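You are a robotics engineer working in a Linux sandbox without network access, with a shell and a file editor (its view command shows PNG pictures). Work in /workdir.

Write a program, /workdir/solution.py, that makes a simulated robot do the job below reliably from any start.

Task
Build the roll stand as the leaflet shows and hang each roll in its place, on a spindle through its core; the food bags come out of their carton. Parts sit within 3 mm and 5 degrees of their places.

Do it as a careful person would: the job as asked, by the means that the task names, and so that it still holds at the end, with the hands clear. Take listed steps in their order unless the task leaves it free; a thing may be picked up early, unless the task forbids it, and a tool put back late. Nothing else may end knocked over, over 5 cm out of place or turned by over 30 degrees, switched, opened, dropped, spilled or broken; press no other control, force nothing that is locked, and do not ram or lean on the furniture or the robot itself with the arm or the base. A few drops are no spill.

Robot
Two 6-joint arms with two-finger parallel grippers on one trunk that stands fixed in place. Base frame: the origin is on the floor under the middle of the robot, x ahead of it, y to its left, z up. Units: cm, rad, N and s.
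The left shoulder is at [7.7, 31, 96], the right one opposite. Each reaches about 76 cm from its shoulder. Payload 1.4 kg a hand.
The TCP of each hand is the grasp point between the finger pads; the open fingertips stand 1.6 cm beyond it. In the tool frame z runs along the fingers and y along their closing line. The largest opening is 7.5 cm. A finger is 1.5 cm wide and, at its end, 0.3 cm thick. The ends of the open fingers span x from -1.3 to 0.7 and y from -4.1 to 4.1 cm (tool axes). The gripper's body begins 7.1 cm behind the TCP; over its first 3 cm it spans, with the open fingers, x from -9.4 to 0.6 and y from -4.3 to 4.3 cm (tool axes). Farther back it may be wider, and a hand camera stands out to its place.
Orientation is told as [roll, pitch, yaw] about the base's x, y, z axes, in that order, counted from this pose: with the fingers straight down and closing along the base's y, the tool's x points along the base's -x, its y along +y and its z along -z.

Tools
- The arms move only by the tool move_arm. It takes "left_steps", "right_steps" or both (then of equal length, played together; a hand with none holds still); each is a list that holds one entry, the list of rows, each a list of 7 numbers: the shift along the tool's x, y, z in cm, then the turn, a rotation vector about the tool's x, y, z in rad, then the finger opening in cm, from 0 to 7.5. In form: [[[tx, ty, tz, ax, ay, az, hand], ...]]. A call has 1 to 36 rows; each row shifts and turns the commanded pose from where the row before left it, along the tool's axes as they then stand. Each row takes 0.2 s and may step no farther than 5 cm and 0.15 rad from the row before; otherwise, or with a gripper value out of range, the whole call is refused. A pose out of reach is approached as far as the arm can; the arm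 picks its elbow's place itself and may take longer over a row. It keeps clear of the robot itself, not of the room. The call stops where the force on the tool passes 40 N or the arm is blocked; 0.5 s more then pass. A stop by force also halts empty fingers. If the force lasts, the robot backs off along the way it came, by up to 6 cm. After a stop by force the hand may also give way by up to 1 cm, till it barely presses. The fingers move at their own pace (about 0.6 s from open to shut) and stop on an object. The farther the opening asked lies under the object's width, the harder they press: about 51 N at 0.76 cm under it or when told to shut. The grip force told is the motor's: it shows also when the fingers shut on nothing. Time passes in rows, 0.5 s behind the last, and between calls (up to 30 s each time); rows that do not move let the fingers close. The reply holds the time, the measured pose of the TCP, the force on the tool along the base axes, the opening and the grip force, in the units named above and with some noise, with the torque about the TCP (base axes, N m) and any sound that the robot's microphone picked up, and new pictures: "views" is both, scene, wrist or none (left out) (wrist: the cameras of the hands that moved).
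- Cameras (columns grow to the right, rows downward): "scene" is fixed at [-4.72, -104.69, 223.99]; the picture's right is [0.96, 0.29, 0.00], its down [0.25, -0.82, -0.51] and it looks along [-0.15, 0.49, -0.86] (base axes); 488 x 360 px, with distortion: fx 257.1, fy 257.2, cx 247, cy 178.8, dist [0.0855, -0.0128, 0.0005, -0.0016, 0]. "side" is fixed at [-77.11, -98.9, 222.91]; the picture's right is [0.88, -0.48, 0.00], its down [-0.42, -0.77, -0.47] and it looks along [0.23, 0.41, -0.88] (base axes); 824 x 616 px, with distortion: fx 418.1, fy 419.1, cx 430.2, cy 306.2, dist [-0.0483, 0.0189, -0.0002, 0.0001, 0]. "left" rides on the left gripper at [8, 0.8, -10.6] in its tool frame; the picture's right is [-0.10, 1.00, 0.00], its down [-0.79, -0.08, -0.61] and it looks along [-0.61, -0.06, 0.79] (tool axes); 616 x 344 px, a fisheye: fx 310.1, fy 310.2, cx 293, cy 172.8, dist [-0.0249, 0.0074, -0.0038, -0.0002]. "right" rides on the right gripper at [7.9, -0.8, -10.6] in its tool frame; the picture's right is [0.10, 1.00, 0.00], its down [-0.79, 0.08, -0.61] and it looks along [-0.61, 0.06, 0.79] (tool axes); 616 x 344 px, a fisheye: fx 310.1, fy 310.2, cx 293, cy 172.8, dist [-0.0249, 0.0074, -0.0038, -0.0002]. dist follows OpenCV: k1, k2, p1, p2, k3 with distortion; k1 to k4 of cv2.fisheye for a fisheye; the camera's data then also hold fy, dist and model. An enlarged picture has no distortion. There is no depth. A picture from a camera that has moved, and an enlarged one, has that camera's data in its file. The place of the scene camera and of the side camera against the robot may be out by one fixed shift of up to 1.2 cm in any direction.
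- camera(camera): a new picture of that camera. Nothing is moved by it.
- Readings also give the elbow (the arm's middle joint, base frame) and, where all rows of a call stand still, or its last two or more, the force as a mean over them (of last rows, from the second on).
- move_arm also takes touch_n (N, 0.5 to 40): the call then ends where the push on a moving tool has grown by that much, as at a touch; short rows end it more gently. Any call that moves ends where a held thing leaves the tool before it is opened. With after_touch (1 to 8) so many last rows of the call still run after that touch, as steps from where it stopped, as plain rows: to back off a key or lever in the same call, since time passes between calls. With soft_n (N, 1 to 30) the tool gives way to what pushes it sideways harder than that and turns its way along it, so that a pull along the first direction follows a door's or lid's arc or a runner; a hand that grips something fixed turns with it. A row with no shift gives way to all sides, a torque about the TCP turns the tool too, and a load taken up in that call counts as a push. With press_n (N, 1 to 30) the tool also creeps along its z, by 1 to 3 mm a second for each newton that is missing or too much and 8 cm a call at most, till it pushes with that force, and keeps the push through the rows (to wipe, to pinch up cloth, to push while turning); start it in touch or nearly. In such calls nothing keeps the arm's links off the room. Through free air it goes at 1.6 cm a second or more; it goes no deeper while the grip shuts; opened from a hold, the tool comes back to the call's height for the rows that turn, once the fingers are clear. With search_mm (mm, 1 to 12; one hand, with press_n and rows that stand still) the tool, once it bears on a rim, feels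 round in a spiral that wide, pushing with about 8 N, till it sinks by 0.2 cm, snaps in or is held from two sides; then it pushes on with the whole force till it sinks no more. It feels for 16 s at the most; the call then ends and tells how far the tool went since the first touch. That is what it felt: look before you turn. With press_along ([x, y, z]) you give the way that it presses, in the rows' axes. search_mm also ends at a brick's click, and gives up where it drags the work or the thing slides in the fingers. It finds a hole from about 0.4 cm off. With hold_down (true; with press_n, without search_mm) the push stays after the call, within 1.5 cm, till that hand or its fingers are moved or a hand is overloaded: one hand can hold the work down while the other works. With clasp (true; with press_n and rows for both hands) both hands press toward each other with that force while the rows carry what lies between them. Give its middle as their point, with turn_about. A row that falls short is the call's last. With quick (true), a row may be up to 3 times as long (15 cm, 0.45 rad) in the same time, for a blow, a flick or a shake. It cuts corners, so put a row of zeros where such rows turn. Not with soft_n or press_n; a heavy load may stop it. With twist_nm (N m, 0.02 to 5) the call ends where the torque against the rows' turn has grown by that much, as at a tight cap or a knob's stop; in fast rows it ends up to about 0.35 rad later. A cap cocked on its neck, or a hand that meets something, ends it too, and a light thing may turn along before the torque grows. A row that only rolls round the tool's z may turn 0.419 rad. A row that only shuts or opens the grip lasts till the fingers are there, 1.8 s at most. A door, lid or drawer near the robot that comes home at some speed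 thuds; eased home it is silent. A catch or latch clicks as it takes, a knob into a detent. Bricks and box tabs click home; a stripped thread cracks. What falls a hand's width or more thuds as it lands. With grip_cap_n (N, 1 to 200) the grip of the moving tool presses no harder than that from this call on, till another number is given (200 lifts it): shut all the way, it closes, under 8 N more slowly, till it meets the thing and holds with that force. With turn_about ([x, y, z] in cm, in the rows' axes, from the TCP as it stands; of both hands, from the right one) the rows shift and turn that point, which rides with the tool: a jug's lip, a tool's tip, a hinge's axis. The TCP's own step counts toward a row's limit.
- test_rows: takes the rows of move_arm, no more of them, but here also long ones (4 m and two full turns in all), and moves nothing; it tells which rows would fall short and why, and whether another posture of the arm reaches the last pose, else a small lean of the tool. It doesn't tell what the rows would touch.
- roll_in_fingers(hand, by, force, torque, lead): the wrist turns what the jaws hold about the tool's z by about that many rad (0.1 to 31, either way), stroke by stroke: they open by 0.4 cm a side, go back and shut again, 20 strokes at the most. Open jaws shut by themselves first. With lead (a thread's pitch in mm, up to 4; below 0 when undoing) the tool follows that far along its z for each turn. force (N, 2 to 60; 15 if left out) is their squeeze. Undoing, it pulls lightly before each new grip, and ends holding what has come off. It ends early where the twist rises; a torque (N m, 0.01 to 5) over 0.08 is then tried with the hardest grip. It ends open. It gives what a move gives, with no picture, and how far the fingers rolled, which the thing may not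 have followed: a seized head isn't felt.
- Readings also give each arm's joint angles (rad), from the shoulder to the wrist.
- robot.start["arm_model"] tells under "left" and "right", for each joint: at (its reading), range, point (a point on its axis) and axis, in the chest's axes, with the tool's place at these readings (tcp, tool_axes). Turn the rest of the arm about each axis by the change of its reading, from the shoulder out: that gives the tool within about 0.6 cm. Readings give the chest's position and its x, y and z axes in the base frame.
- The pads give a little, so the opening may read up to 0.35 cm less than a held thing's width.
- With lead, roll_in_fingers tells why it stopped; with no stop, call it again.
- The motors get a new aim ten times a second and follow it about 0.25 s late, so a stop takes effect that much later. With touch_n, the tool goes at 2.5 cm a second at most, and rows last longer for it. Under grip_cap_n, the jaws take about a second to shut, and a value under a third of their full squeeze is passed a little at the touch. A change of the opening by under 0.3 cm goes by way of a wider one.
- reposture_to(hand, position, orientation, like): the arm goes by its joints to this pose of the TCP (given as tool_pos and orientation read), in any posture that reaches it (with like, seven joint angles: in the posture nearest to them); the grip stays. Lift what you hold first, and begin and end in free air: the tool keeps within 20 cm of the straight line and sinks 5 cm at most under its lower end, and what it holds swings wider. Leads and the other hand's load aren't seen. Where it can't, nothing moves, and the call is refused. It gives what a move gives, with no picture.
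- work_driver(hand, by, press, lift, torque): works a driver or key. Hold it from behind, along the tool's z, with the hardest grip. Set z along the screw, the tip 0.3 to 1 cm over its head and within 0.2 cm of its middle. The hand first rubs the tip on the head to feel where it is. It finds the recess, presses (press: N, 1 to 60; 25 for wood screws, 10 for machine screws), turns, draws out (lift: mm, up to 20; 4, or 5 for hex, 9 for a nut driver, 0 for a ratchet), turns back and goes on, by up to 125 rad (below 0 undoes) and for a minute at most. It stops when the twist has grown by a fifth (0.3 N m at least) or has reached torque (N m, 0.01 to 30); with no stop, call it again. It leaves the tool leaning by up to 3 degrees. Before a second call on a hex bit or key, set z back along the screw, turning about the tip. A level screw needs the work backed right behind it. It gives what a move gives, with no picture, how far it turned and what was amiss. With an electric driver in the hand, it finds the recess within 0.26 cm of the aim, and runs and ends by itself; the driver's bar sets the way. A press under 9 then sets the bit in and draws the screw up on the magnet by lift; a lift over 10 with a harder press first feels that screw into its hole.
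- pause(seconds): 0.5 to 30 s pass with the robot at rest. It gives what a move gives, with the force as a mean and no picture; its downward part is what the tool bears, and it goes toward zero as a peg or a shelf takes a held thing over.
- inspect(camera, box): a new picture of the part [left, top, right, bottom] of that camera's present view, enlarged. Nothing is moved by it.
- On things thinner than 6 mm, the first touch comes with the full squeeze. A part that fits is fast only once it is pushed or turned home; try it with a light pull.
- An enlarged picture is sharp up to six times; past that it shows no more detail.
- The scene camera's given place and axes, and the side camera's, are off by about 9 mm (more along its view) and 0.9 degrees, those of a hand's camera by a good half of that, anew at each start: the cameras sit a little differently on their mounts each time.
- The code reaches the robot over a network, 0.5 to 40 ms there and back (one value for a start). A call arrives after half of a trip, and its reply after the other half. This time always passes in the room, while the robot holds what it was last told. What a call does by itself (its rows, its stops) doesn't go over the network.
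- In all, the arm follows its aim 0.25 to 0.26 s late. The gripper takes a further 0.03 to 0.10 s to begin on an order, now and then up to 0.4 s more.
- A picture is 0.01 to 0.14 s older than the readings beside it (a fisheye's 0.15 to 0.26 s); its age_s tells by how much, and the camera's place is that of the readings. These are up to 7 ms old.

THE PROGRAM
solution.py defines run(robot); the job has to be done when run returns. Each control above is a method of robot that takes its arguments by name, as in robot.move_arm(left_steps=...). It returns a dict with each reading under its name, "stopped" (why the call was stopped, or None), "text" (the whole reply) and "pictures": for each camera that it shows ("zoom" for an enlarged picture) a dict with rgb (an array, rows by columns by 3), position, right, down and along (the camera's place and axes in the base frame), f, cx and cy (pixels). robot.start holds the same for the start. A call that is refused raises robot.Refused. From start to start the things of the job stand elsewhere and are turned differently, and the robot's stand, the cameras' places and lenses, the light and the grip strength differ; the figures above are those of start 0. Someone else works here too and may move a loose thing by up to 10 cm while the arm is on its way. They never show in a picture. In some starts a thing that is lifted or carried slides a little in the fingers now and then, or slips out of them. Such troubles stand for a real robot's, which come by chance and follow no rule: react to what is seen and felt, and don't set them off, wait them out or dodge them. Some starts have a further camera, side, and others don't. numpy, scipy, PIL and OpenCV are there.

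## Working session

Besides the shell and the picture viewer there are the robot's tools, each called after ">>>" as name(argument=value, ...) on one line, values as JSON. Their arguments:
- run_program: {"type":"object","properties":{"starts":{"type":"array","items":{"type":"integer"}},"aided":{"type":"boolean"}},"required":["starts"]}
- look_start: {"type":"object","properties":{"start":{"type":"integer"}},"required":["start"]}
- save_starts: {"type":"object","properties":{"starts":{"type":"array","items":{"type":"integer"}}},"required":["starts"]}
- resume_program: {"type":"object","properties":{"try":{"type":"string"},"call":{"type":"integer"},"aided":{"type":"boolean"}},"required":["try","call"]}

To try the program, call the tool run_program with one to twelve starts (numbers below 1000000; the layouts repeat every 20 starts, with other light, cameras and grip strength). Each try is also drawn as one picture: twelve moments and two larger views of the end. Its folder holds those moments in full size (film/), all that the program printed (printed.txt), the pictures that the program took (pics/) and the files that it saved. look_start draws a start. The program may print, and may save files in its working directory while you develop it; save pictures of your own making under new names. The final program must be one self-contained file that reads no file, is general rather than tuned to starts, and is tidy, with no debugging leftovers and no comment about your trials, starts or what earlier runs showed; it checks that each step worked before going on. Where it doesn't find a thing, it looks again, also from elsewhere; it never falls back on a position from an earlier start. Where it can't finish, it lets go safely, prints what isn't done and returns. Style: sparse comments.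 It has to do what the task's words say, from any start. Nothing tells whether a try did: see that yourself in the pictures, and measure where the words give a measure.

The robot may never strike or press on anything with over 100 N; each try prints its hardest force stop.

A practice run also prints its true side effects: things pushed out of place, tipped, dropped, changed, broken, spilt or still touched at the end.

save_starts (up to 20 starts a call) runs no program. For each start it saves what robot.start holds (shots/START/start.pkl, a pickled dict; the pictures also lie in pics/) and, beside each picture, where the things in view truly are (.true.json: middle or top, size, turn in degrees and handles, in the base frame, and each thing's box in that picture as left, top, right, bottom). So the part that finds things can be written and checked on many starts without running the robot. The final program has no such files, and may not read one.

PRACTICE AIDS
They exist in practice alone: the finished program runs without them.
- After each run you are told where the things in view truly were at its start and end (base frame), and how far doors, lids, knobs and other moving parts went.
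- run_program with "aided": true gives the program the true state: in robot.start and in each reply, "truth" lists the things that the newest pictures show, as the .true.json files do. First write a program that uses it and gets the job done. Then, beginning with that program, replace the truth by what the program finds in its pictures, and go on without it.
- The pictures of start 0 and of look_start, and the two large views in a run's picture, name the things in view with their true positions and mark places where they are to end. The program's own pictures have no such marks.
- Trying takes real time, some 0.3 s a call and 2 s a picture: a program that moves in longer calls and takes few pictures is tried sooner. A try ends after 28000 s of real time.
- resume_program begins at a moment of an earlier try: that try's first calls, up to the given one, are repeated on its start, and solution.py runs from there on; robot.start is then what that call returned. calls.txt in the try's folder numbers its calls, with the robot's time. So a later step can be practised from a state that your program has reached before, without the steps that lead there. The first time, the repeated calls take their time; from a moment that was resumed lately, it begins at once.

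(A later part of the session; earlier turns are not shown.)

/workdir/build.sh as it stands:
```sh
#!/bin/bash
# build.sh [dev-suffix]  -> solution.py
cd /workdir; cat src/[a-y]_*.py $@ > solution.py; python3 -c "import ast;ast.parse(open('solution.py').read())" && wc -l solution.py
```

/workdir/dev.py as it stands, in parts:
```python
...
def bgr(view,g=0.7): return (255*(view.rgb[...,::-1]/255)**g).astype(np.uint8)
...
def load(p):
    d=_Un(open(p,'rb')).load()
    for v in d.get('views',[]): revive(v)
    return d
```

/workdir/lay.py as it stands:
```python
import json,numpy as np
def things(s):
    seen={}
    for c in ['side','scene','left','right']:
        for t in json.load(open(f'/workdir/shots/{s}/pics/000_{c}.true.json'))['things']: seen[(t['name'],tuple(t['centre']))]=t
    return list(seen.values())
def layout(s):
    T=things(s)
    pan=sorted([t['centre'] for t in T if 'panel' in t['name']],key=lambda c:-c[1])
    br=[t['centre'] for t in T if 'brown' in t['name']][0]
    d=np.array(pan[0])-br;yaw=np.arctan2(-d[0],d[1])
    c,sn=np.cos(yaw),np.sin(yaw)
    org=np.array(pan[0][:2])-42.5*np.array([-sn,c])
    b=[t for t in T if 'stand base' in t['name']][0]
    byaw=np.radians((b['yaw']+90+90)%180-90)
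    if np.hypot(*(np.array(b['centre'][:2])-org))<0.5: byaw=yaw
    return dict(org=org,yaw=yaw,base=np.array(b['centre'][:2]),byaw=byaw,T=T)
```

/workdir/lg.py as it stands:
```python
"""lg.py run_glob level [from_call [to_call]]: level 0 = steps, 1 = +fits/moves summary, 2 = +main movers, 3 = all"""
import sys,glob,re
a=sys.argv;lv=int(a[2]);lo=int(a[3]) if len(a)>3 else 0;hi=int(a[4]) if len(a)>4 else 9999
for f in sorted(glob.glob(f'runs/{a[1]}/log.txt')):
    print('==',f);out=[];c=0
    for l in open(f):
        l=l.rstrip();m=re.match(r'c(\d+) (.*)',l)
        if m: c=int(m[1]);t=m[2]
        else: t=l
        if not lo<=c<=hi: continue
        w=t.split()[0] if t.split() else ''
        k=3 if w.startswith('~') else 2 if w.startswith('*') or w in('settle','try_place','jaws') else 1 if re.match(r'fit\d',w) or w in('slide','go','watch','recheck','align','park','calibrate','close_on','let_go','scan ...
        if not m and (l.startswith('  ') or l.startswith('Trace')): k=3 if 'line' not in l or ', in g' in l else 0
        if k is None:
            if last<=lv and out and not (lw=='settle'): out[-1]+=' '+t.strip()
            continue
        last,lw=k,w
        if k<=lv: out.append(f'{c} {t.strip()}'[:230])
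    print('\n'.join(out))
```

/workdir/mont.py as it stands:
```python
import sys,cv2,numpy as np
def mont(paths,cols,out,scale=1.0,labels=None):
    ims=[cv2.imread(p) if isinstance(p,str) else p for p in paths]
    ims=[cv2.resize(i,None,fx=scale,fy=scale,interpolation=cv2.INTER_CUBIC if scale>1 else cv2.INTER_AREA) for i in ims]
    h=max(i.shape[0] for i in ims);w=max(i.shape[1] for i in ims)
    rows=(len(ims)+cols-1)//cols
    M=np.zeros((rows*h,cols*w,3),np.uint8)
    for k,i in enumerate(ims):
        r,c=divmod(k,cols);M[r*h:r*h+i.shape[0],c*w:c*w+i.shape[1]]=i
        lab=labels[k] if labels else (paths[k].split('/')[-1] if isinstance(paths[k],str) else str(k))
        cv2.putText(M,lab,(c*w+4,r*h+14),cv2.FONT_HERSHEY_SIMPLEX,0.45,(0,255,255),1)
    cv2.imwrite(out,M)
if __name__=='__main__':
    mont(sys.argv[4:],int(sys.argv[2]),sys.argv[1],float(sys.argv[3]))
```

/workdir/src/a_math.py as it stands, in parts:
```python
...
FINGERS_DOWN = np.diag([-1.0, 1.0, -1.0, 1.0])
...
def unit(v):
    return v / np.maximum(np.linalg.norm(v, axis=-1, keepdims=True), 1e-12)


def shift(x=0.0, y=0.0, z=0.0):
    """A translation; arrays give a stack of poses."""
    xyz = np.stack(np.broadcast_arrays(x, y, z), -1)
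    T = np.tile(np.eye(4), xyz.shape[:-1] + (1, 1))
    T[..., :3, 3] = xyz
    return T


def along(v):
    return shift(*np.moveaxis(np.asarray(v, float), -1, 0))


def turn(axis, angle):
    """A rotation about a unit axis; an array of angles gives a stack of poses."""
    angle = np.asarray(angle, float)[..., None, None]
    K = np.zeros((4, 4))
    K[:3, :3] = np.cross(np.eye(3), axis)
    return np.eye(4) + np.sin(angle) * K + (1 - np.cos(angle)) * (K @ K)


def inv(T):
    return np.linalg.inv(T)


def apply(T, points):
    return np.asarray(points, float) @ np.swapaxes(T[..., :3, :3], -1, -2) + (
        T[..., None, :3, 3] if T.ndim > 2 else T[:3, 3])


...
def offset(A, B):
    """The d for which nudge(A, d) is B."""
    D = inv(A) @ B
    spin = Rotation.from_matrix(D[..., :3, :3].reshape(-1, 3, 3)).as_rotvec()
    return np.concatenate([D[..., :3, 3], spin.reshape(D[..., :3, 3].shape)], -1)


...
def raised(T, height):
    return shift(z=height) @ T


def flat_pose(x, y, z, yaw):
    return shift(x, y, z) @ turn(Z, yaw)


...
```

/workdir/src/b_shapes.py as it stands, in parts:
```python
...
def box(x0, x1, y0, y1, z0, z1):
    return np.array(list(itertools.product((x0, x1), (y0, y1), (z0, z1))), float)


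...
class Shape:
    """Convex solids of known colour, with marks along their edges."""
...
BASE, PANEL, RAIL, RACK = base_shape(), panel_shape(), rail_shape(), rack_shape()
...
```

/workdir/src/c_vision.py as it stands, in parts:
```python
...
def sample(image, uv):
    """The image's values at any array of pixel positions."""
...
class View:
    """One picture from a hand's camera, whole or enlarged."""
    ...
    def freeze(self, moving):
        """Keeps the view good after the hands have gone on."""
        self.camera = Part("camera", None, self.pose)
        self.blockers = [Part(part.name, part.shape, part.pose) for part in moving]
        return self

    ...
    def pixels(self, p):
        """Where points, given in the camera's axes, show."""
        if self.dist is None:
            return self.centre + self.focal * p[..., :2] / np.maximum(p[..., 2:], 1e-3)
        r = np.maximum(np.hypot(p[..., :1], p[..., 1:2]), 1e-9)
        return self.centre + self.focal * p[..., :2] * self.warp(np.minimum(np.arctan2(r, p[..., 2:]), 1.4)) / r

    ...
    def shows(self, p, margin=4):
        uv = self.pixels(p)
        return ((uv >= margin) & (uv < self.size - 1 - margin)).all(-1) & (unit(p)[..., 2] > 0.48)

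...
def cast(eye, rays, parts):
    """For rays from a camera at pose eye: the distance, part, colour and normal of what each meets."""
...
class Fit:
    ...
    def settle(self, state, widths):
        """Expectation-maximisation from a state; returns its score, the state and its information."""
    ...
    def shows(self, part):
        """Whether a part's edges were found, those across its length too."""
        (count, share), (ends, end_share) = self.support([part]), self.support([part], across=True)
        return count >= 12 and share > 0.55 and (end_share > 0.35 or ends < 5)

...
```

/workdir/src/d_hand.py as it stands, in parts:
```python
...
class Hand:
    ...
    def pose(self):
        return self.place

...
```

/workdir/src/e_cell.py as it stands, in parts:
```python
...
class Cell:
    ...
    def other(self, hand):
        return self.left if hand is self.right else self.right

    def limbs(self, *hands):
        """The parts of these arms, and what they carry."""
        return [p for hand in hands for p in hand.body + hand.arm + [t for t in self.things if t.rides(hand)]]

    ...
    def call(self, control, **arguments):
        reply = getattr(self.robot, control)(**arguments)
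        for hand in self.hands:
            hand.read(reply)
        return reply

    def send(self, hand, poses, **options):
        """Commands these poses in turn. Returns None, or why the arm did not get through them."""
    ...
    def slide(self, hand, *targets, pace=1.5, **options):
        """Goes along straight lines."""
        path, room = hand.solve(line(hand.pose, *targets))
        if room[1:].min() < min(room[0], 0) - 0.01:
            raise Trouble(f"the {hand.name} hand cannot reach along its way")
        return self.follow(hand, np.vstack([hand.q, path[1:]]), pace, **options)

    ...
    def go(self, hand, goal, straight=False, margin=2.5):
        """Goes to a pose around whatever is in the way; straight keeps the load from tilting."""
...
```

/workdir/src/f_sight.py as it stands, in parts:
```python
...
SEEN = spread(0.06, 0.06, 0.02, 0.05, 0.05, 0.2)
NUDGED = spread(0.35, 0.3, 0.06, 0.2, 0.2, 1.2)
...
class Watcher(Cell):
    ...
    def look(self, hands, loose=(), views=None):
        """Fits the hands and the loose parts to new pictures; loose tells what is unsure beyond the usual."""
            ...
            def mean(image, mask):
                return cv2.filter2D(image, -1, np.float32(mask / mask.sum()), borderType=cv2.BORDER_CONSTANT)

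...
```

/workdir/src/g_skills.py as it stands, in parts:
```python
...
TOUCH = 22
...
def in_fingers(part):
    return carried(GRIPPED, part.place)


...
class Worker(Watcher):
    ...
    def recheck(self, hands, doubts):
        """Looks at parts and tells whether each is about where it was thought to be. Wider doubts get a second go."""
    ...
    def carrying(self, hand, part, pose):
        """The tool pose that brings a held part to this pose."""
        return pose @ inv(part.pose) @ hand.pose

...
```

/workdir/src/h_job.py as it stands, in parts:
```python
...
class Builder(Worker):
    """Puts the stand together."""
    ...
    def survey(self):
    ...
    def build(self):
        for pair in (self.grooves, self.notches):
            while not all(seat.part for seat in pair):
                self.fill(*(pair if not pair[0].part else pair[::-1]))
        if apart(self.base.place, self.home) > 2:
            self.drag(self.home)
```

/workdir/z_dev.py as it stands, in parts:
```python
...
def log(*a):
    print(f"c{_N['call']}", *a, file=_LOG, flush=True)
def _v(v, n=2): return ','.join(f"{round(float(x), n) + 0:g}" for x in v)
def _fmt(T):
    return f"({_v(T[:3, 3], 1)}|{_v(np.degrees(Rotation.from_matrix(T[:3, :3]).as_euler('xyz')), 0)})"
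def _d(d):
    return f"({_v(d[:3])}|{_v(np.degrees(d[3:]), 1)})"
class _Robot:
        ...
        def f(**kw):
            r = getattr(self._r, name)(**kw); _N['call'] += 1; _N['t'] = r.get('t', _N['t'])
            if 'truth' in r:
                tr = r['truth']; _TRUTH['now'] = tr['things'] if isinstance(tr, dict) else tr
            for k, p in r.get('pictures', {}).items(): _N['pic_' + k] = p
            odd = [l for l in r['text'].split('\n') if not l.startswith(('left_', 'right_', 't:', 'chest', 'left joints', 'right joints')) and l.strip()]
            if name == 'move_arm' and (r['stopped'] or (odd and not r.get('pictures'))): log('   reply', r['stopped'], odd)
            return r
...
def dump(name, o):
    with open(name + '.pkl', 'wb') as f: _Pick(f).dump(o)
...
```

```bash
cd /workdir && python3 mont.py v/a.jpg 2 0.95 runs/017_start1/fit042.jpg $(ls runs/017_start3/fit0*.jpg | tail -1); for s in 1 3 7 15; do python3 lg.py 017_start$s 2 | grep -A6 "'free': False" | grep -E "free|\*panel" | cut -c1-150; done
```

```text
38 slide left (45,-5.1,82.6|-179,23,-176) {'free': False, 'touch_n': 22} ->  off (-0.09,0.02,1.06|0.3,-0.9,0) F 3,-3,2 w 0.96
40 *panel (0.14,-0.01,-0.04|-0.1,-1.5,0) sd (0.06,0.07,0.04|0.5,0.3,0.3) 82:0.97 40:0.94
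66 slide left (45,-5.1,82.7|-179,21,-176) {'free': False, 'touch_n': 22} ->  off (0,-0.11,1.48|-0.4,-0.7,-0.2) F 9,-7,5 w 0.96
68 *panel (-0.05,-0.03,0|-0.3,0.4,0) sd (0.06,0.05,0.04|0.4,0.2,0.2) 113:0.95 40:0.87
74 slide left (45.1,-5.1,82.7|-179,22,-176) {'free': False, 'touch_n': 22} ->  off (0.06,-0.13,1.43|-0.6,-0.4,-0.1) F 3,-3,5 w 0.97
76 *panel (-0.03,-0.09,0.02|-0.6,0,-0.1) sd (0.06,0.06,0.04|0.5,0.2,0.2) 93:0.93 38:0.88
43 slide left (47.1,-9.3,81.6|-179,34,-179) {'free': False, 'touch_n': 22} ->  off (0.04,0.07,1.05|0.3,-0.8,0.1) F 0,-1,1 w 0.99
45 *panel (-0.01,-0.03,0.01|-0.2,-0.1,-0.1) sd (0.05,0.05,0.04|0.4,0.2,0.1) 169:0.98 92:0.96
54 slide left (47.1,-9.3,81.6|-179,34,-178) {'free': False, 'touch_n': 22} ->  off (0.06,-0.22,1.42|-0.4,-0.4,-0.2) F 7,-9,3 w 0.99
56 *panel (-0.01,-0.04,-0.02|-0.3,0.3,0) sd (0.05,0.05,0.04|0.3,0.2,0.1) 191:0.96 86:0.93
75 slide left (47,-9.4,81.6|-179,35,-179) {'free': False, 'touch_n': 22} ->  off (0.02,0.15,0.95|0.2,-0.4,-0.1) F -1,1,0 w 0.99
77 *panel (0,-0.03,0.01|-0.2,-0.1,0) sd (0.05,0.06,0.04|0.4,0.2,0.1) 150:0.98 93:0.97
32 slide left (53.1,-3.6,82.6|-179,35,179) {'free': False, 'touch_n': 22} ->  off (0,0.1,0.55|0.1,-0.4,0.1) F 0,-2,1 w 0.94
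34 *panel (-0.03,-0.03,0.01|-0.3,0.1,0) sd (0.06,0.07,0.03|0.5,0.2,0.2) 128:0.92 67:0.93
59 slide right (52.8,-26,82.4|179,29,178) {'free': False, 'touch_n': 22} ->  off (0.21,0.1,1.49|0.1,-0.7,0) F 0,0,7 w 0.97
61 *panel (-0.21,0.23,0|1.6,1.3,0.1) sd (0.07,0.05,0.05|0.4,0.3,0.2) 132:0.92 63:0.90
69 slide right (52.8,-26,82.4|179,30,178) {'free': False, 'touch_n': 22} ->  off (0.14,0.06,1.46|0.2,-0.5,0) F -1,1,6 w 0.97
71 *panel (-0.12,0.11,0.03|0.8,0.8,0) sd (0.07,0.06,0.04|0.4,0.3,0.2) 121:0.84 67:0.82
77 slide right (52.9,-26,82.4|179,30,179) {'free': False, 'touch_n': 22} ->  off (0.3,0.11,1.47|0,-0.6,0.1) F -8,-1,5 w 0.97
79 *panel (-0.11,0.05,0.03|0.4,0.8,0.1) sd (0.07,0.05,0.04|0.4,0.3,0.2) 126:0.88 65:0.86
34 slide left (34.5,-6.7,82.7|-180,17,92) {'free': False, 'touch_n': 22} ->  off (0.21,-0.13,1.48|-0.4,-0.6,0) F -3,4,3 w 0.99
36 *panel (-0.11,0,0.05|0.2,0.6,0.4) sd (0.08,0.05,0.06|0.4,0.2,0.2) 145:0.96 86:0.94
43 slide left (34.4,-6.7,82.7|-180,18,92) {'free': False, 'touch_n': 22} ->  off (-0.14,0,1.48|-0.1,-0.1,0) F 3,-4,7 w 0.99
45 *panel (-0.05,-0.05,0.02|-0.4,0.1,0) sd (0.07,0.05,0.05|0.4,0.2,0.2) 164:0.95 92:0.94
54 slide left (34.4,-6.7,82.8|-180,18,92) {'free': False, 'touch_n': 22} ->  off (0.09,0.05,1.03|-0.4,0,0.1) F -3,2,2 w 0.99
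56 *panel (0.08,-0.01,0|-0.2,-1.1,0) sd (0.08,0.06,0.05|0.4,0.2,0.2) 131:0.93 90:0.94
```

View /workdir/v/a.jpg

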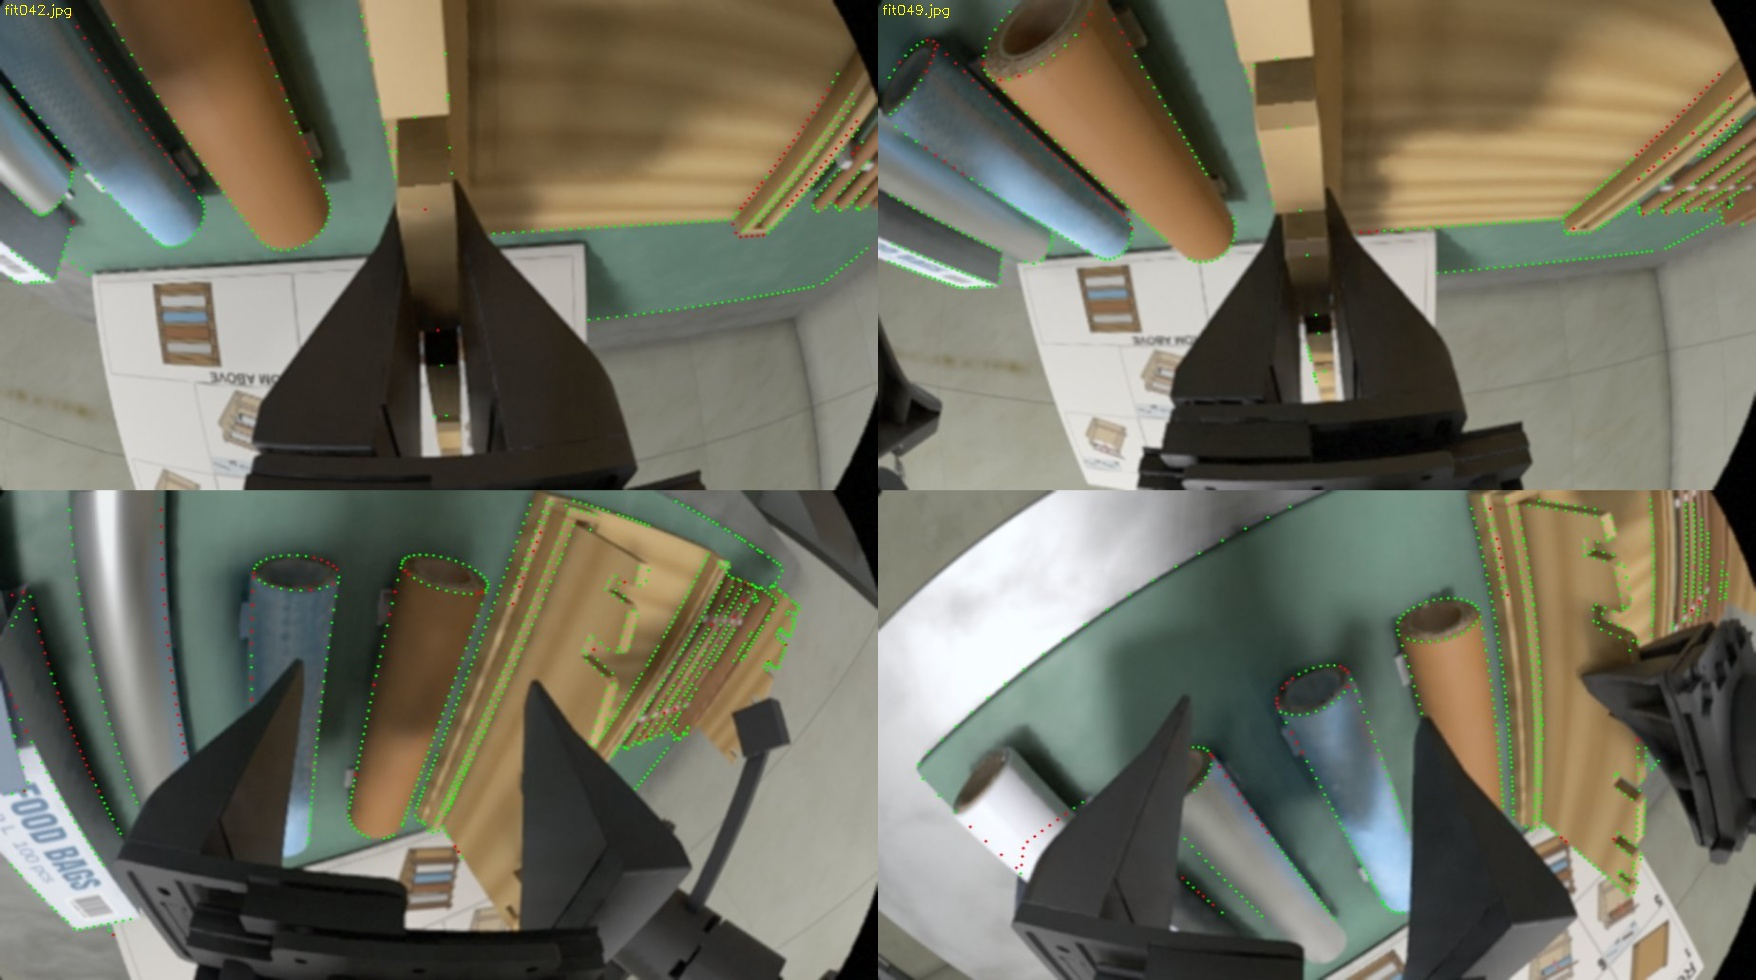

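```bash
cd /workdir && cat > z_ins.py <<'E'
KEEP=False
class Done(Exception): pass
def _exp(self,hand,seat,place,height,doubts,_a=Builder.align):
    _a(self,hand,seat,place,height,doubts)
    if height>seat.depth+1: return
    part=hand.held;R=lambda:hand.command[:3,:3]
    def miss(): return _d(offset(self.base.pose@place,part.pose))+' F '+_v(hand.force,0)
    def raw(rows,**o):
        r=self.call('move_arm',**{hand.name+'_steps':[rows]},**o);hand.command=hand.reading
        return [l[:160] for l in r['text'].split('\n') if not l.startswith(('left_','right_','t:','chest','left joints','right joints'))]
    down=lambda:(R().T@-Z).tolist()
    for off in [(0,0,0),(0,0.3,0),(0.4,0,0),(0,-0.3,0),(0,0,0.02)]:
        for strat in 'ABC':
            P=place@flat_pose(off[0],off[1],0,off[2])
            self.settle(hand,self.carrying(hand,part,self.base.pose@raised(P,seat.depth+0.5)),0.15,14)
            goal=self.carrying(hand,part,self.base.pose@raised(P,-0.1))
            self.slide(hand,goal,free=False,touch_n=TOUCH);m0=miss();t=_N['t'];txt=''
            if strat=='A': txt=raw([[0,0,0,0,0,0,0]]*10,press_n=12,press_along=down(),search_mm=5)
            if strat=='B':
                a=np.arange(25)*2*np.pi/8;c=0.35*np.c_[np.sin(a),np.sin(a*1.5),0*a]
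                txt=raw(np.c_[np.diff(c,axis=0)@R(),np.zeros((24,4))].tolist(),press_n=9,press_along=down(),soft_n=3)
            if strat=='C':
                a=np.linspace(0,1,33);env=np.sin(np.pi*a)**0.5*(a<1);c0=hand.command
                d=np.c_[0.6*env*np.sin(a*2*np.pi*3),0.7*env*np.sin(a*2*np.pi*4),-1.3*env];d=np.nan_to_num(d)
                txt=self.send(hand,along(d@self.base.pose[:3,:3].T)[1:]@c0)
            m1=miss();dt=_N['t']-t
            self.recheck([hand,self.other(hand)],{part:in_fingers(part),self.base:NUDGED})
            log('EXP',off,strat,m0,'=>',m1,'seen',miss(),f'{dt:.0f}s',txt,'base',_fmt(self.base.place))
            self.slide(hand,raised(hand.pose,seat.depth+1.5));self.slide(hand,self.carrying(hand,part,self.base.pose@raised(place,seat.depth+1)))
            self.recheck([hand,self.other(hand)],{part:in_fingers(part),self.base:4*SEEN})
    raise Done()
Builder.align=_exp
def run(robot):
    c=Builder(_Robot(robot))
    try:
        c.survey();c.build()
    except Done: pass
    except Exception as e: log(traceback.format_exc());print(repr(e))
E
./build.sh z_dev.py z_ins.py
```

```text
1778 solution.py
```

>>> run_program(starts=[1,3])

```text
start 1: the program ran to its end; ended at 395 s after 178 calls; force stops 0; side effects: rs cheek1 is still touched; picture: runs/018_start1/film.png
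truly, at the start (base frame, cm): roll stand base middle [42.8, 6.2, 76.1], turned -87.0 degrees; slotted side panel middle [40.6, 48.6, 80.9], turned 3.0 degrees; notched tie rail middle [41.0, 41.0, 77.1], turned 3.0 degrees; slotted side panel middle [40.8, 44.8, 80.9], turned 3.0 degrees; notched tie rail middle [41.2, 37.2, 77.1], turned 3.0 degrees; roll spindle middle [41.4, 33.9, 76.5], turned 3.0 degrees; white food bag roll middle [39.4, -34.8, 77.0], turned 3.0 degrees; roll spindle middle [41.5, 30.6, 76.5], turned 3.0 degrees; blue cling film roll middle [44.1, -19.9, 76.5], turned 3.0 degrees; roll spindle middle [41.7, 27.3, 76.5], turned 3.0 degrees; brown baking paper roll middle [43.7, -12.6, 76.9], turned 3.0 degrees; roll spindle middle [41.9, 24.0, 76.5], turned 3.0 degrees; silver foil roll middle [39.7, -27.4, 76.5], turned 2.0 degrees; green parts board middle [53.3, 6.7, 75.1], turned -87.0 degrees; opened carton middle [45.1, -34.5, 78.3], turned -87.0 degrees
truly, at the end (base frame, cm): roll stand base middle [42.8, 6.1, 76.1], turned -87.0 degrees; slotted side panel middle [40.6, 48.6, 80.9], turned 3.0 degrees; notched tie rail middle [41.0, 41.0, 77.1], turned 3.0 degrees; slotted side panel middle [43.0, -4.9, 83.9], turned 2.0 degrees; notched tie rail middle [41.2, 37.2, 77.1], turned 3.0 degrees; roll spindle middle [41.4, 33.9, 76.5], turned 3.0 degrees; white food bag roll middle [39.4, -34.8, 77.0], turned 3.0 degrees; roll spindle middle [41.6, 30.6, 76.5], turned 3.0 degrees; blue cling film roll middle [44.1, -19.9, 76.5], turned 3.0 degrees; roll spindle middle [41.7, 27.3, 76.5], turned 3.0 degrees; brown baking paper roll middle [43.8, -12.6, 76.9], turned 3.0 degrees; roll spindle middle [41.9, 24.0, 76.5], turned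 3.0 degrees; silver foil roll middle [39.7, -27.4, 76.5], turned 2.0 degrees; green parts board middle [53.3, 6.7, 75.1], turned -87.0 degrees; opened carton middle [45.1, -34.5, 78.3], turned -87.0 degrees; roll stand leaflet middle [72.3, -14.4, 88.0], turned -87.0 degrees

start 3: the program ran to its end; ended at 435 s after 207 calls; force stops 0; side effects: rs cheek1 is still touched; picture: runs/018_start3/film.png
truly, at the start (base frame, cm): roll stand base middle [51.7, 2.3, 76.1], turned -88.0 degrees; slotted side panel middle [49.9, 44.8, 80.9], turned 2.0 degrees; notched tie rail middle [50.2, 37.2, 77.1], turned 2.0 degrees; slotted side panel middle [50.1, 41.0, 80.9], turned 2.0 degrees; notched tie rail middle [50.4, 33.4, 77.1], turned 2.0 degrees; roll spindle middle [50.5, 30.1, 76.5], turned 2.0 degrees; white food bag roll middle [48.0, -38.6, 77.0], turned 2.0 degrees; roll spindle middle [50.7, 26.8, 76.5], turned 2.0 degrees; blue cling film roll middle [52.8, -23.7, 76.5], turned 2.0 degrees; roll spindle middle [50.8, 23.5, 76.5], turned 2.0 degrees; brown baking paper roll middle [52.5, -16.4, 76.9], turned 2.0 degrees; roll spindle middle [51.0, 20.2, 76.5], turned 2.0 degrees; silver foil roll middle [53.1, -31.0, 76.5], turned 2.0 degrees; opened carton middle [53.7, -38.3, 78.3], turned -88.0 degrees; green parts board middle [62.2, 2.8, 75.1], turned -88.0 degrees
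truly, at the end (base frame, cm): roll stand base middle [51.4, 2.1, 76.1], turned -88.0 degrees; slotted side panel middle [49.9, 44.8, 80.9], turned 2.0 degrees; notched tie rail middle [50.3, 37.2, 77.1], turned 2.0 degrees; slotted side panel middle [51.9, -9.1, 84.3], turned 2.0 degrees; notched tie rail middle [50.4, 33.4, 77.1], turned 2.0 degrees; roll spindle middle [50.6, 30.1, 76.5], turned 2.0 degrees; white food bag roll middle [48.0, -38.6, 77.0], turned 2.0 degrees; roll spindle middle [50.7, 26.8, 76.5], turned 2.0 degrees; blue cling film roll middle [52.9, -23.8, 76.5], turned 2.0 degrees; roll spindle middle [50.8, 23.5, 76.5], turned 2.0 degrees; brown baking paper roll middle [52.6, -16.5, 76.9], turned 2.0 degrees; roll spindle middle [51.0, 20.2, 76.5], turned 2.0 degrees; silver foil roll middle [53.2, -31.1, 76.5], turned 2.0 degrees; green parts board middle [62.2, 2.8, 75.1], turned -88.0 degrees; opened carton middle [53.7, -38.3, 78.3], turned -88.0 degrees; roll stand leaflet middle [81.0, -18.5, 88.0], turned -88.0 degrees
```

```bash
cd /workdir && grep -h EXP runs/018*/log.txt | sed -E 's/^c[0-9]+ EXP //; s/ base .*//' | cut -c1-260
```

```text
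(0, 0, 0) A (-0.04,0.01,0.95|0.1,-0.3,0) F 0,-2,4 => (-0.12,0.02,0.35|0.4,0.3,-0.1) F 7,-6,2 seen (0.08,0.08,0.3|0.3,-0.2,0) F 2,-1,1 5s ['the left tool went since the first touch: [0.14, 0.02, -0.46]', 'stopped in row 10 (left hand): it sank and bears again, 
(0, 0, 0) B (0.06,-0.23,1.2|-0.3,-0.2,-0.1) F 2,-3,6 => (0.53,-0.31,1.05|-0.9,-2.5,-0.4) F -6,6,9 seen (0.26,-0.27,1.29|-1.2,-0.1,-0.6) F -5,4,9 5s []
(0, 0, 0) C (0.01,-0.04,0.31|0.2,-0.3,0) F -3,3,-1 => (0.4,0.11,0.3|0.5,-1.2,0.2) F -10,9,-1 seen (0.1,-0.02,0.37|0.4,0.2,0.1) F -3,2,-2 7s None
(0, 0.3, 0) A (0.53,-0.16,1.05|-0.9,-0.9,0) F 0,0,1 => (1.55,-0.33,0.51|-2.9,-9.4,1) F 4,0,9 seen (1.19,-0.04,0.86|-2.7,-2.3,0) F -1,4,9 18s ['the left tool went since the first touch: [0.09, 0.19, -0.12]']
(0, 0.3, 0) B (-0.75,0.06,0.79|-0.4,1.5,-0.4) F 2,-3,6 => (-0.21,0.02,0.6|-0.7,-1.4,-0.3) F -5,4,10 seen (-0.56,-0.07,0.86|-0.8,2,0.2) F -5,4,9 5s []
(0, 0.3, 0) C (0.16,0.17,1.27|-0.2,-0.3,-0.1) F 0,0,5 => (0.27,0.11,0.77|0.2,-1.4,0.2) F -4,3,2 seen (0.19,0.03,0.82|0.3,-1.6,0.2) F -4,2,1 7s None
(0.4, 0, 0) A (0.48,-0.22,1.1|-0.1,-0.6,-0.3) F -6,8,2 => (1.48,-0.43,0.57|1.4,-7.7,1.4) F 7,-1,8 seen (1.39,-0.03,0.89|1.8,-2.3,-0.1) F 5,3,9 17s ['the left tool went since the first touch: [0.51, -0.14, -0.38]']
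(0.4, 0, 0) B (0.34,-1.3,1.32|-2.6,0.2,-0.8) F -1,0,3 => (1.26,-1.76,1.1|-3.2,-3,-0.5) F -6,6,9 seen (0.95,-1.69,1.3|-3.4,0.1,-0.5) F -4,3,9 5s []
(0.4, 0, 0) C (0.74,-0.06,1.06|0.2,-0.8,-0.2) F -1,1,3 => (1.64,-0.05,0.85|0.3,-3,0.4) F 0,1,-1 seen (1.63,0,0.9|0.3,-1.9,0.2) F 0,2,0 7s None
(0, -0.3, 0) A (0.25,-0.68,1.21|-0.6,-0.6,-0.1) F -4,5,3 => (0.55,-1.13,1.06|-5.1,-2.7,-0.5) F -9,6,9 seen (0.17,-1.17,1.36|-4.8,0.2,-0.9) F -5,4,10 17s ['the left tool went since the first touch: [0.0, -0.15, -0.02]']
(0, -0.3, 0) B (-0.77,0.02,0.73|1.1,0.8,-0.7) F 0,-2,8 => (-0.19,0.01,0.58|1,0.3,-0.2) F -4,6,10 seen (-0.29,-0.03,0.85|0.9,1.9,0.1) F -5,4,9 5s []
(0, -0.3, 0) C (0.15,-0.66,1.27|-0.5,-0.7,-0.2) F 0,0,5 => (0.78,-1.83,1.63|-3.1,-1.7,-0.4) F -2,3,4 seen (0.72,-1.9,1.68|-3,-1.1,-0.7) F 0,0,3 7s None
(0, 0, 0.02) A (-0.1,-0.14,1.31|-0.1,-0.2,1.2) F 0,2,6 => (0.07,-0.65,1.35|-7.9,0,-0.6) F 0,4,10 seen (0.22,-0.74,1.37|-7.9,-0.4,-0.3) F -1,2,9 17s ['the left tool went since the first touch: [0.23, 0.19, -0.06]']
(0, 0, 0.02) B (-0.14,0.23,1.36|0.6,0.1,0.7) F -2,0,10 => (-0.09,-0.16,0.32|-0.9,0.2,0.2) F -7,8,9 seen (-0.06,-0.15,0.45|-0.7,-0.2,0.1) F -4,4,10 5s []
(0, 0, 0.02) C (0.15,0.08,0.45|0.2,-0.4,0.9) F -1,1,3 => (0.17,-0.04,0.46|0.3,-0.9,0.5) F 1,0,2 seen (0.12,-0.11,0.44|0.1,-0.3,0.2) F 0,0,2 7s None
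(0, 0, 0) A (0.06,0.11,0.47|-0.1,-0.2,0.1) F 0,0,0 => (0.25,-0.07,0.22|0,-3.4,0.1) F 0,-2,9 seen (0.03,-0.03,0.3|-0.1,0,0.2) F -1,0,9 18s ['the left tool went since the first touch: [0.06, -0.04, -0.11]']
(0, 0, 0) B (-0.18,-0.18,0.34|0.2,-0.2,0) F 4,-4,1 => (0.38,0,0.31|1.5,-3.7,0.1) F -10,8,9 seen (-0.02,-0.11,0.35|1.4,0.1,0.1) F -8,5,9 5s []
(0, 0, 0) C (0.49,-0.33,0.94|-0.8,-1.2,0.2) F 3,-4,0 => (1.14,-0.35,0.9|-0.3,-2.6,0.5) F -1,2,-2 seen (1.25,-0.15,0.91|0.5,-1.9,0.3) F 0,3,-1 7s None
(0, 0.3, 0) A (0.15,-0.02,0.93|-0.1,-0.8,0) F -5,5,1 => (0.27,-0.17,1.03|-1.8,-9.1,1.7) F 4,1,8 seen (0.17,-0.02,0.43|-1.3,-3.4,0.2) F 4,2,8 18s ['the left tool went since the first touch: [-0.02, 0.16, -0.18]']
(0, 0.3, 0) B (-1.15,0.04,0.37|0.1,1.9,-0.6) F -4,-3,1 => (-1.1,-0.09,-0.01|-0.6,0.7,-0.6) F -8,0,10 seen (-0.08,-0.09,0.25|-0.6,-0.1,0.1) F -10,5,10 5s []
(0, 0.3, 0) C (0.13,0.02,1.09|-0.3,-0.5,0.3) F 0,2,2 => (0.75,0.14,0.58|0.1,-1.9,1) F 3,-5,-3 seen (0.09,0,0.28|0,0.2,0.2) F 0,-1,-1 7s None
(0.4, 0, 0) A (0.64,-0.68,1.2|-1.1,-0.7,-0.1) F 0,3,4 => (0.94,-1.97,1.01|-16.9,-10.6,1.7) F -1,-2,-1 seen (-0.04,-2.29,0.14|-16.3,0.2,0.1) F 0,0,0 18s ['the left tool went since the first touch: [-0.84, -0.25, -1.44]', 'stopped in row 10 (left hand): it sank 
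(0.4, 0, 0) B (0.56,-0.1,0.97|-0.2,-1,0.5) F -2,3,2 => (1.45,-0.04,0.32|-0.2,-1.8,1.7) F -12,10,10 seen (1.44,-0.02,0.75|0,-2.3,0.1) F -6,7,10 5s []
(0.4, 0, 0) C (0.35,-1.41,1.03|-2.2,0.2,-1.7) F -2,2,4 => (0.56,-1.94,0.14|-4.3,-0.9,-0.9) F 2,-3,-2 seen (0.34,-2.15,0.16|-4.2,0,-0.4) F 2,-2,-2 7s None
(0, -0.3, 0) A (-0.13,-1.77,1.03|-2,0.1,-1.6) F -3,6,4 => (-1.65,-3.46,-1.62|-2.7,-1.2,0.3) F 1,-3,1 seen (-1.65,-3.36,-1.5|-1.9,-0.4,0.4) F 2,-1,1 14s ['the left tool went since the first touch: [-1.55, -1.72, -2.84]', 'stopped in row 10 (left hand): it sank 
(0, -0.3, 0) B (0.32,-0.59,1.12|-1,-0.7,0.2) F -4,3,2 => (1.79,-2.01,0.84|-5.2,-3.1,2.6) F -7,8,8 seen (1.96,-2.08,1.18|-5.4,-3,2.8) F -3,2,7 5s []
(0, -0.3, 0) C (-0.12,-0.05,0.21|0.9,0.2,0.1) F -2,2,4 => (0.11,0.06,0.33|0.9,-0.4,0.4) F 3,-5,-2 seen (0.07,0.04,0.21|0.8,-0.3,0.1) F 1,-1,1 7s None
(0, 0, 0.02) A (-0.37,0,0.76|0.7,1,0) F -1,1,7 => (-0.1,-0.43,0.51|-2.6,-2.7,-0.6) F -3,6,12 seen (0.22,-0.05,0.8|-2.6,-3.1,-0.1) F -2,5,12 17s ['the left tool went since the first touch: [0.26, 0.14, -0.39]']
(0, 0, 0.02) B (-0.27,0.11,0.8|0.8,0.2,0.7) F -2,1,7 => (0.2,0.07,0.23|0.1,-1.8,0.7) F -6,8,8 seen (0.18,0.03,0.47|0.6,-1.8,0) F -6,5,11 5s []
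(0, 0, 0.02) C (0.32,-0.39,1.24|-1,-0.9,1.4) F -2,4,4 => (1.1,-1.1,1.71|-3.2,-2.5,2.1) F 1,-2,0 seen (1.19,-1.11,1.67|-3.9,-2.5,2.4) F 1,-2,1 7s None
```

```bash
cd /workdir && python3 - <<'E'
import json
for t in json.load(open('shots/1/pics/000_side.true.json'))['things']:
    if any(k in t['name'] for k in('base','panel','board','rail')): print({k:v for k,v in t.items() if k!='box'})
E
cat > z_zoom.py <<'E'
KEEP=False
def run(robot):
    c=Builder(_Robot(robot));c.survey();h=c.left;out=[];B=c.base.pose
    for pt,lean,yaw,d in (((-13.5,11.2,2.8),0.5,0.,3),((-13.5,11.2,2.8),0.9,0.,2.5),((-13.5,11.2,2.8),0.3,-0.9,3),((-14.8,0,1.4),0.7,0,3),((-12,11.2,2.8),-0.3,0,3)):
        T=B@along(pt)@turn(Z,yaw)@turn(Y,-lean)@FINGERS_DOWN@shift(3,0,-d-2)
        try:
            c.go(h,T);f=c.look([h],{c.base:SEEN});v=f.views[0]
            uv=v.pixels(apply(inv(v.pose)@c.base.pose,np.array(pt)));u,w=np.clip(uv,60,v.size-60).astype(int).tolist()
            z=c.robot.inspect(camera='left',box=[u-58,w-58,u+58,w+58])['pictures']['zoom']
            zv=View(z,h.camera,h.gains);out+=[v.freeze(c.limbs(h)),zv.freeze(c.limbs(h))]
        except Trouble as e: print(e)
    dump('zoom',dict(cell=c,views=out))
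E
./build.sh z_dev.py z_zoom.py
```

```text
{'name': 'roll stand base', 'centre': [42.8, 6.2, 76.1], 'size': [26.2, 29.6, 2.8], 'yaw': -87.0, 'tilt': 0, 'foot_top_z': [74.7, 77.5]}
{'name': 'slotted side panel', 'centre': [40.6, 48.6, 80.9], 'size': [28.0, 1.0, 11.8], 'yaw': 3.0, 'tilt': 0, 'foot_top_z': [75.0, 86.8]}
{'name': 'notched tie rail', 'centre': [41.0, 41.0, 77.1], 'size': [26.0, 0.8, 3.2], 'yaw': 3.0, 'tilt': 0, 'foot_top_z': [75.5, 78.7]}
{'name': 'slotted side panel', 'centre': [40.8, 44.8, 80.9], 'size': [28.0, 1.0, 11.8], 'yaw': 3.0, 'tilt': 0, 'foot_top_z': [75.0, 86.8]}
{'name': 'notched tie rail', 'centre': [41.2, 37.2, 77.1], 'size': [26.0, 0.8, 3.2], 'yaw': 3.0, 'tilt': 0, 'foot_top_z': [75.5, 78.7]}
{'name': 'green parts board', 'centre': [53.3, 6.7, 75.1], 'size': [90.0, 56.0, 3.2], 'yaw': -87.0, 'tilt': 0, 'foot_top_z': [73.5, 76.7]}
1752 solution.py
```

>>> run_program(starts=[3])

```text
start 3: the program ran to its end; ended at 62 s after 26 calls; force stops 0; side effects: none; picture: runs/019_start3/film.png
truly, at the start (base frame, cm): roll stand base middle [51.7, 2.3, 76.1], turned -88.0 degrees; slotted side panel middle [49.9, 44.8, 80.9], turned 2.0 degrees; notched tie rail middle [50.2, 37.2, 77.1], turned 2.0 degrees; slotted side panel middle [50.1, 41.0, 80.9], turned 2.0 degrees; notched tie rail middle [50.4, 33.4, 77.1], turned 2.0 degrees; roll spindle middle [50.5, 30.1, 76.5], turned 2.0 degrees; white food bag roll middle [48.0, -38.6, 77.0], turned 2.0 degrees; roll spindle middle [50.7, 26.8, 76.5], turned 2.0 degrees; blue cling film roll middle [52.8, -23.7, 76.5], turned 2.0 degrees; roll spindle middle [50.8, 23.5, 76.5], turned 2.0 degrees; brown baking paper roll middle [52.5, -16.4, 76.9], turned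 2.0 degrees; roll spindle middle [51.0, 20.2, 76.5], turned 2.0 degrees; silver foil roll middle [53.1, -31.0, 76.5], turned 2.0 degrees; opened carton middle [53.7, -38.3, 78.3], turned -88.0 degrees; green parts board middle [62.2, 2.8, 75.1], turned -88.0 degrees
truly, at the end (base frame, cm): roll stand base middle [51.7, 2.3, 76.1], turned -88.0 degrees; slotted side panel middle [49.9, 44.8, 80.9], turned 2.0 degrees; notched tie rail middle [50.2, 37.2, 77.1], turned 2.0 degrees; slotted side panel middle [50.1, 41.0, 80.9], turned 2.0 degrees; notched tie rail middle [50.4, 33.4, 77.1], turned 2.0 degrees; roll spindle middle [50.5, 30.1, 76.5], turned 2.0 degrees; white food bag roll middle [48.0, -38.6, 77.0], turned 2.0 degrees; roll spindle middle [50.7, 26.8, 76.5], turned 2.0 degrees; blue cling film roll middle [52.8, -23.7, 76.5], turned 2.0 degrees; roll spindle middle [50.8, 23.5, 76.5], turned 2.0 degrees; brown baking paper roll middle [52.5, -16.4, 76.9], turned 2.0 degrees; roll spindle middle [51.0, 20.2, 76.5], turned 2.0 degrees; silver foil roll middle [53.1, -31.0, 76.5], turned 2.0 degrees; opened carton middle [53.7, -38.3, 78.3], turned -88.0 degrees; green parts board middle [62.2, 2.8, 75.1], turned -88.0 degrees; roll stand leaflet middle [81.0, -18.4, 88.0], turned -88.0 degrees
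the left hand was stopped: out of reach
```

```bash
cd /workdir && grep reply runs/019*/log.txt | cut -c1-220; cat > t_z.py <<'E'
from dev import *
d=load('runs/019_start3/zoom.pkl');c=d['cell'];ims=[]
for v in d['views'][1::2]:
    im=bgr(v,0.8).copy();M=inv(v.pose)@c.base.pose;p=apply(M,Shape([(s,0) for s in [box(0,1,0,1,0,1)]]).skin)
    m=BASE.edge_marks;pts=np.vstack([m[:,:3]+k*m[:,3:] for k in(-.2,0,.2)]);p=apply(M,pts);ok=v.shows(p);p=p[ok]
    ok=cast(v.pose,unit(p),[c.base])[0]>np.linalg.norm(p,axis=1)-0.05
    for u in v.pixels(p[ok]): cv2.circle(im,tuple(u.round().astype(int)),1,(255,0,0),-1)
    ims.append(im)
mont(ims,2,'v/a.png',0.9)
E
python3 t_z.py
```

```text
c23    reply None ["left hand out of reach, approached as far as the arm can: row 11 (row 11: the arm would meet the robot's body; short by 0.6 cm and 0.035 rad)"]
```

View /workdir/v/a.png

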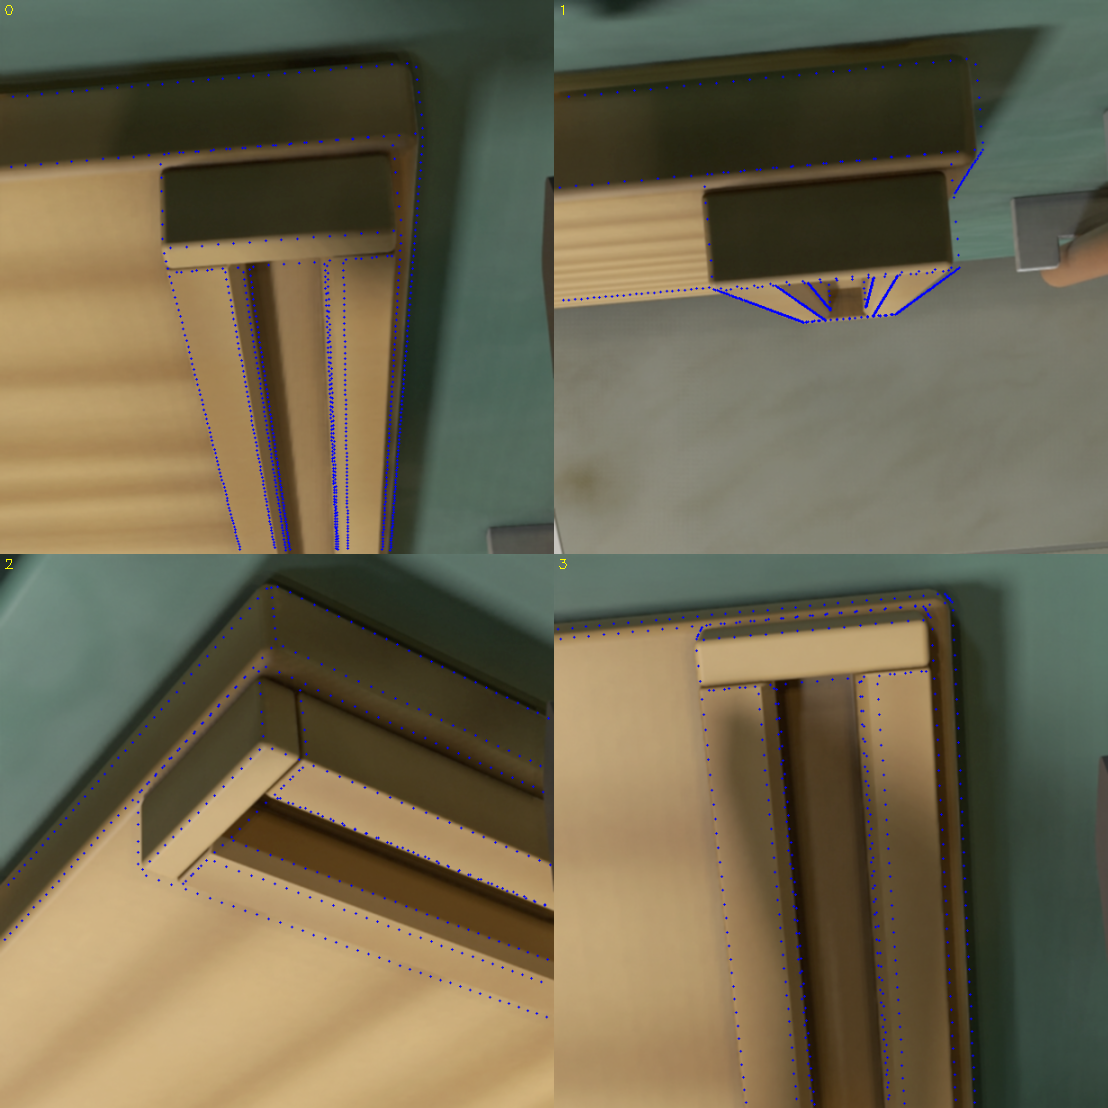

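```bash
cd /workdir && cat > t_z2.py <<'E'
from dev import *
d=load('runs/019_start3/zoom.pkl');c=d['cell'];V=d['views'][1::2]
def prof(v,P,lab,vals):
    M=inv(v.pose)@c.base.pose;g=sample(v.rgb,v.pixels(apply(M,P.reshape(-1,3)))).reshape(*P.shape[:2],3).mean(1)[:,1]
    print(lab,'eye',inv(M)[:3,3]);print(' '.join(f'{a:.2f}:{b:.0f}' for a,b in zip(vals,g)))
zs=np.arange(3.0,1.0,-0.05);xs=np.linspace(-13,-11.5,8)
prof(V[2],np.array([[(x,10.63,z) for x in xs] for z in zs]),'inner wall plane',zs)
prof(V[3],np.array([[(-14.15,y,z) for y in np.linspace(11,11.5,5)] for z in zs]),'end block plane',zs)
zs=np.arange(3.1,-0.3,-0.07)
prof(V[1],np.array([[(-14.8,y,z) for y in np.linspace(10.5,11.8,5)] for z in zs]),'front plane',zs)
prof(V[0],np.array([[(-14.8,y,z) for y in np.linspace(10.5,11.8,5)] for z in zs]),'front plane',zs)
ys=np.arange(9.5,13.2,0.05)
prof(V[3],np.array([[(x,y,2.8) for x in np.linspace(-13,-12,5)] for y in ys]),'top plane',ys)
im=[cv2.resize(bgr(V[k],0.45)[a:a+300,b:b+300],None,fx=2,fy=2,interpolation=cv2.INTER_CUBIC) for k,a,b in((2,130,150),(3,50,150))]
cv2.imwrite('v/a.png',np.hstack(im))
E
python3 t_z2.py
```

```text
inner wall plane eye [-22.75  23.04  14.5 ]
3.00:145 2.95:147 2.90:148 2.85:90 2.80:68 2.75:68 2.70:68 2.65:68 2.60:69 2.55:68 2.50:57 2.45:43 2.40:43 2.35:43 2.30:43 2.25:43 2.20:43 2.15:43 2.10:42 2.05:42 2.00:41 1.95:40 1.90:36 1.85:32 1.80:27 1.75:18 1.70:12 1.65:13 1.60:18 1.55:21 1.50:21 1.45:41 1.40:141 1.35:143 1.30:141 1.25:140 1.20:138 1.15:136 1.10:131 1.05:122
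end block plane eye [-17.29  11.29  21.15]
3.00:59 2.95:59 2.90:60 2.85:61 2.80:61 2.75:62 2.70:62 2.65:62 2.60:62 2.55:65 2.50:70 2.45:82 2.40:96 2.35:108 2.30:118 2.25:126 2.20:132 2.15:137 2.10:140 2.05:143 2.00:146 1.95:147 1.90:148 1.85:148 1.80:148 1.75:148 1.70:148 1.65:149 1.60:149 1.55:149 1.50:149 1.45:149 1.40:149 1.35:149 1.30:149 1.25:149 1.20:149 1.15:149 1.10:149 1.05:149
front plane eye [-32.19  11.39   3.6 ]
3.10:88 3.03:85 2.96:86 2.89:101 2.82:117 2.75:94 2.68:27 2.61:26 2.54:26 2.47:26 2.40:26 2.33:26 2.26:27 2.19:27 2.12:27 2.05:27 1.98:27 1.91:25 1.84:25 1.77:24 1.70:23 1.63:9 1.56:53 1.49:64 1.42:37 1.35:24 1.28:24 1.21:24 1.14:24 1.07:25 1.00:25 0.93:26 0.86:27 0.79:28 0.72:29 0.65:30 0.58:32 0.51:32 0.44:32 0.37:31 0.30:27 0.23:26 0.16:32 0.09:30 0.02:24 -0.05:73 -0.12:82 -0.19:84 -0.26:87
front plane eye [-30.52  11.46  11.57]
3.10:77 3.03:112 2.96:111 2.89:109 2.82:99 2.75:60 2.68:29 2.61:29 2.54:29 2.47:29 2.40:29 2.33:29 2.26:30 2.19:30 2.12:30 2.05:29 1.98:29 1.91:28 1.84:27 1.77:27 1.70:22 1.63:13 1.56:52 1.49:62 1.42:47 1.35:28 1.28:27 1.21:27 1.14:27 1.07:27 1.00:28 0.93:28 0.86:29 0.79:30 0.72:31 0.65:32 0.58:33 0.51:34 0.44:34 0.37:33 0.30:29 0.23:16 0.16:13 0.09:16 0.02:21 -0.05:35 -0.12:61 -0.19:76 -0.26:80
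top plane eye [-17.29  11.29  21.15]
9.50:112 9.55:107 9.60:105 9.65:101 9.70:105 9.75:97 9.80:92 9.85:86 9.90:81 9.95:75 10.00:69 10.05:65 10.10:62 10.15:61 10.20:60 10.25:60 10.30:60 10.35:61 10.40:61 10.45:61 10.50:40 10.55:40 10.60:40 10.65:29 10.70:10 10.75:10 10.80:20 10.85:26 10.90:29 10.95:36 11.00:43 11.05:43 11.10:43 11.15:42 11.20:42 11.25:42 11.30:42 11.35:42 11.40:41 11.45:41 11.50:37 11.55:31 11.60:26 11.65:25 11.70:47 11.75:55 11.80:58 11.85:68 11.90:74 11.95:74 12.00:75 12.05:75 12.10:75 12.15:75 12.20:75 12.25:76 12.30:77 12.35:78 12.40:79 12.45:80 12.50:82 12.55:84 12.60:87 12.65:46 12.70:19 12.75:20 12.80:36 12.85:41 12.90:43 12.95:19 13.00:16 13.05:19 13.10:29 13.15:33
```

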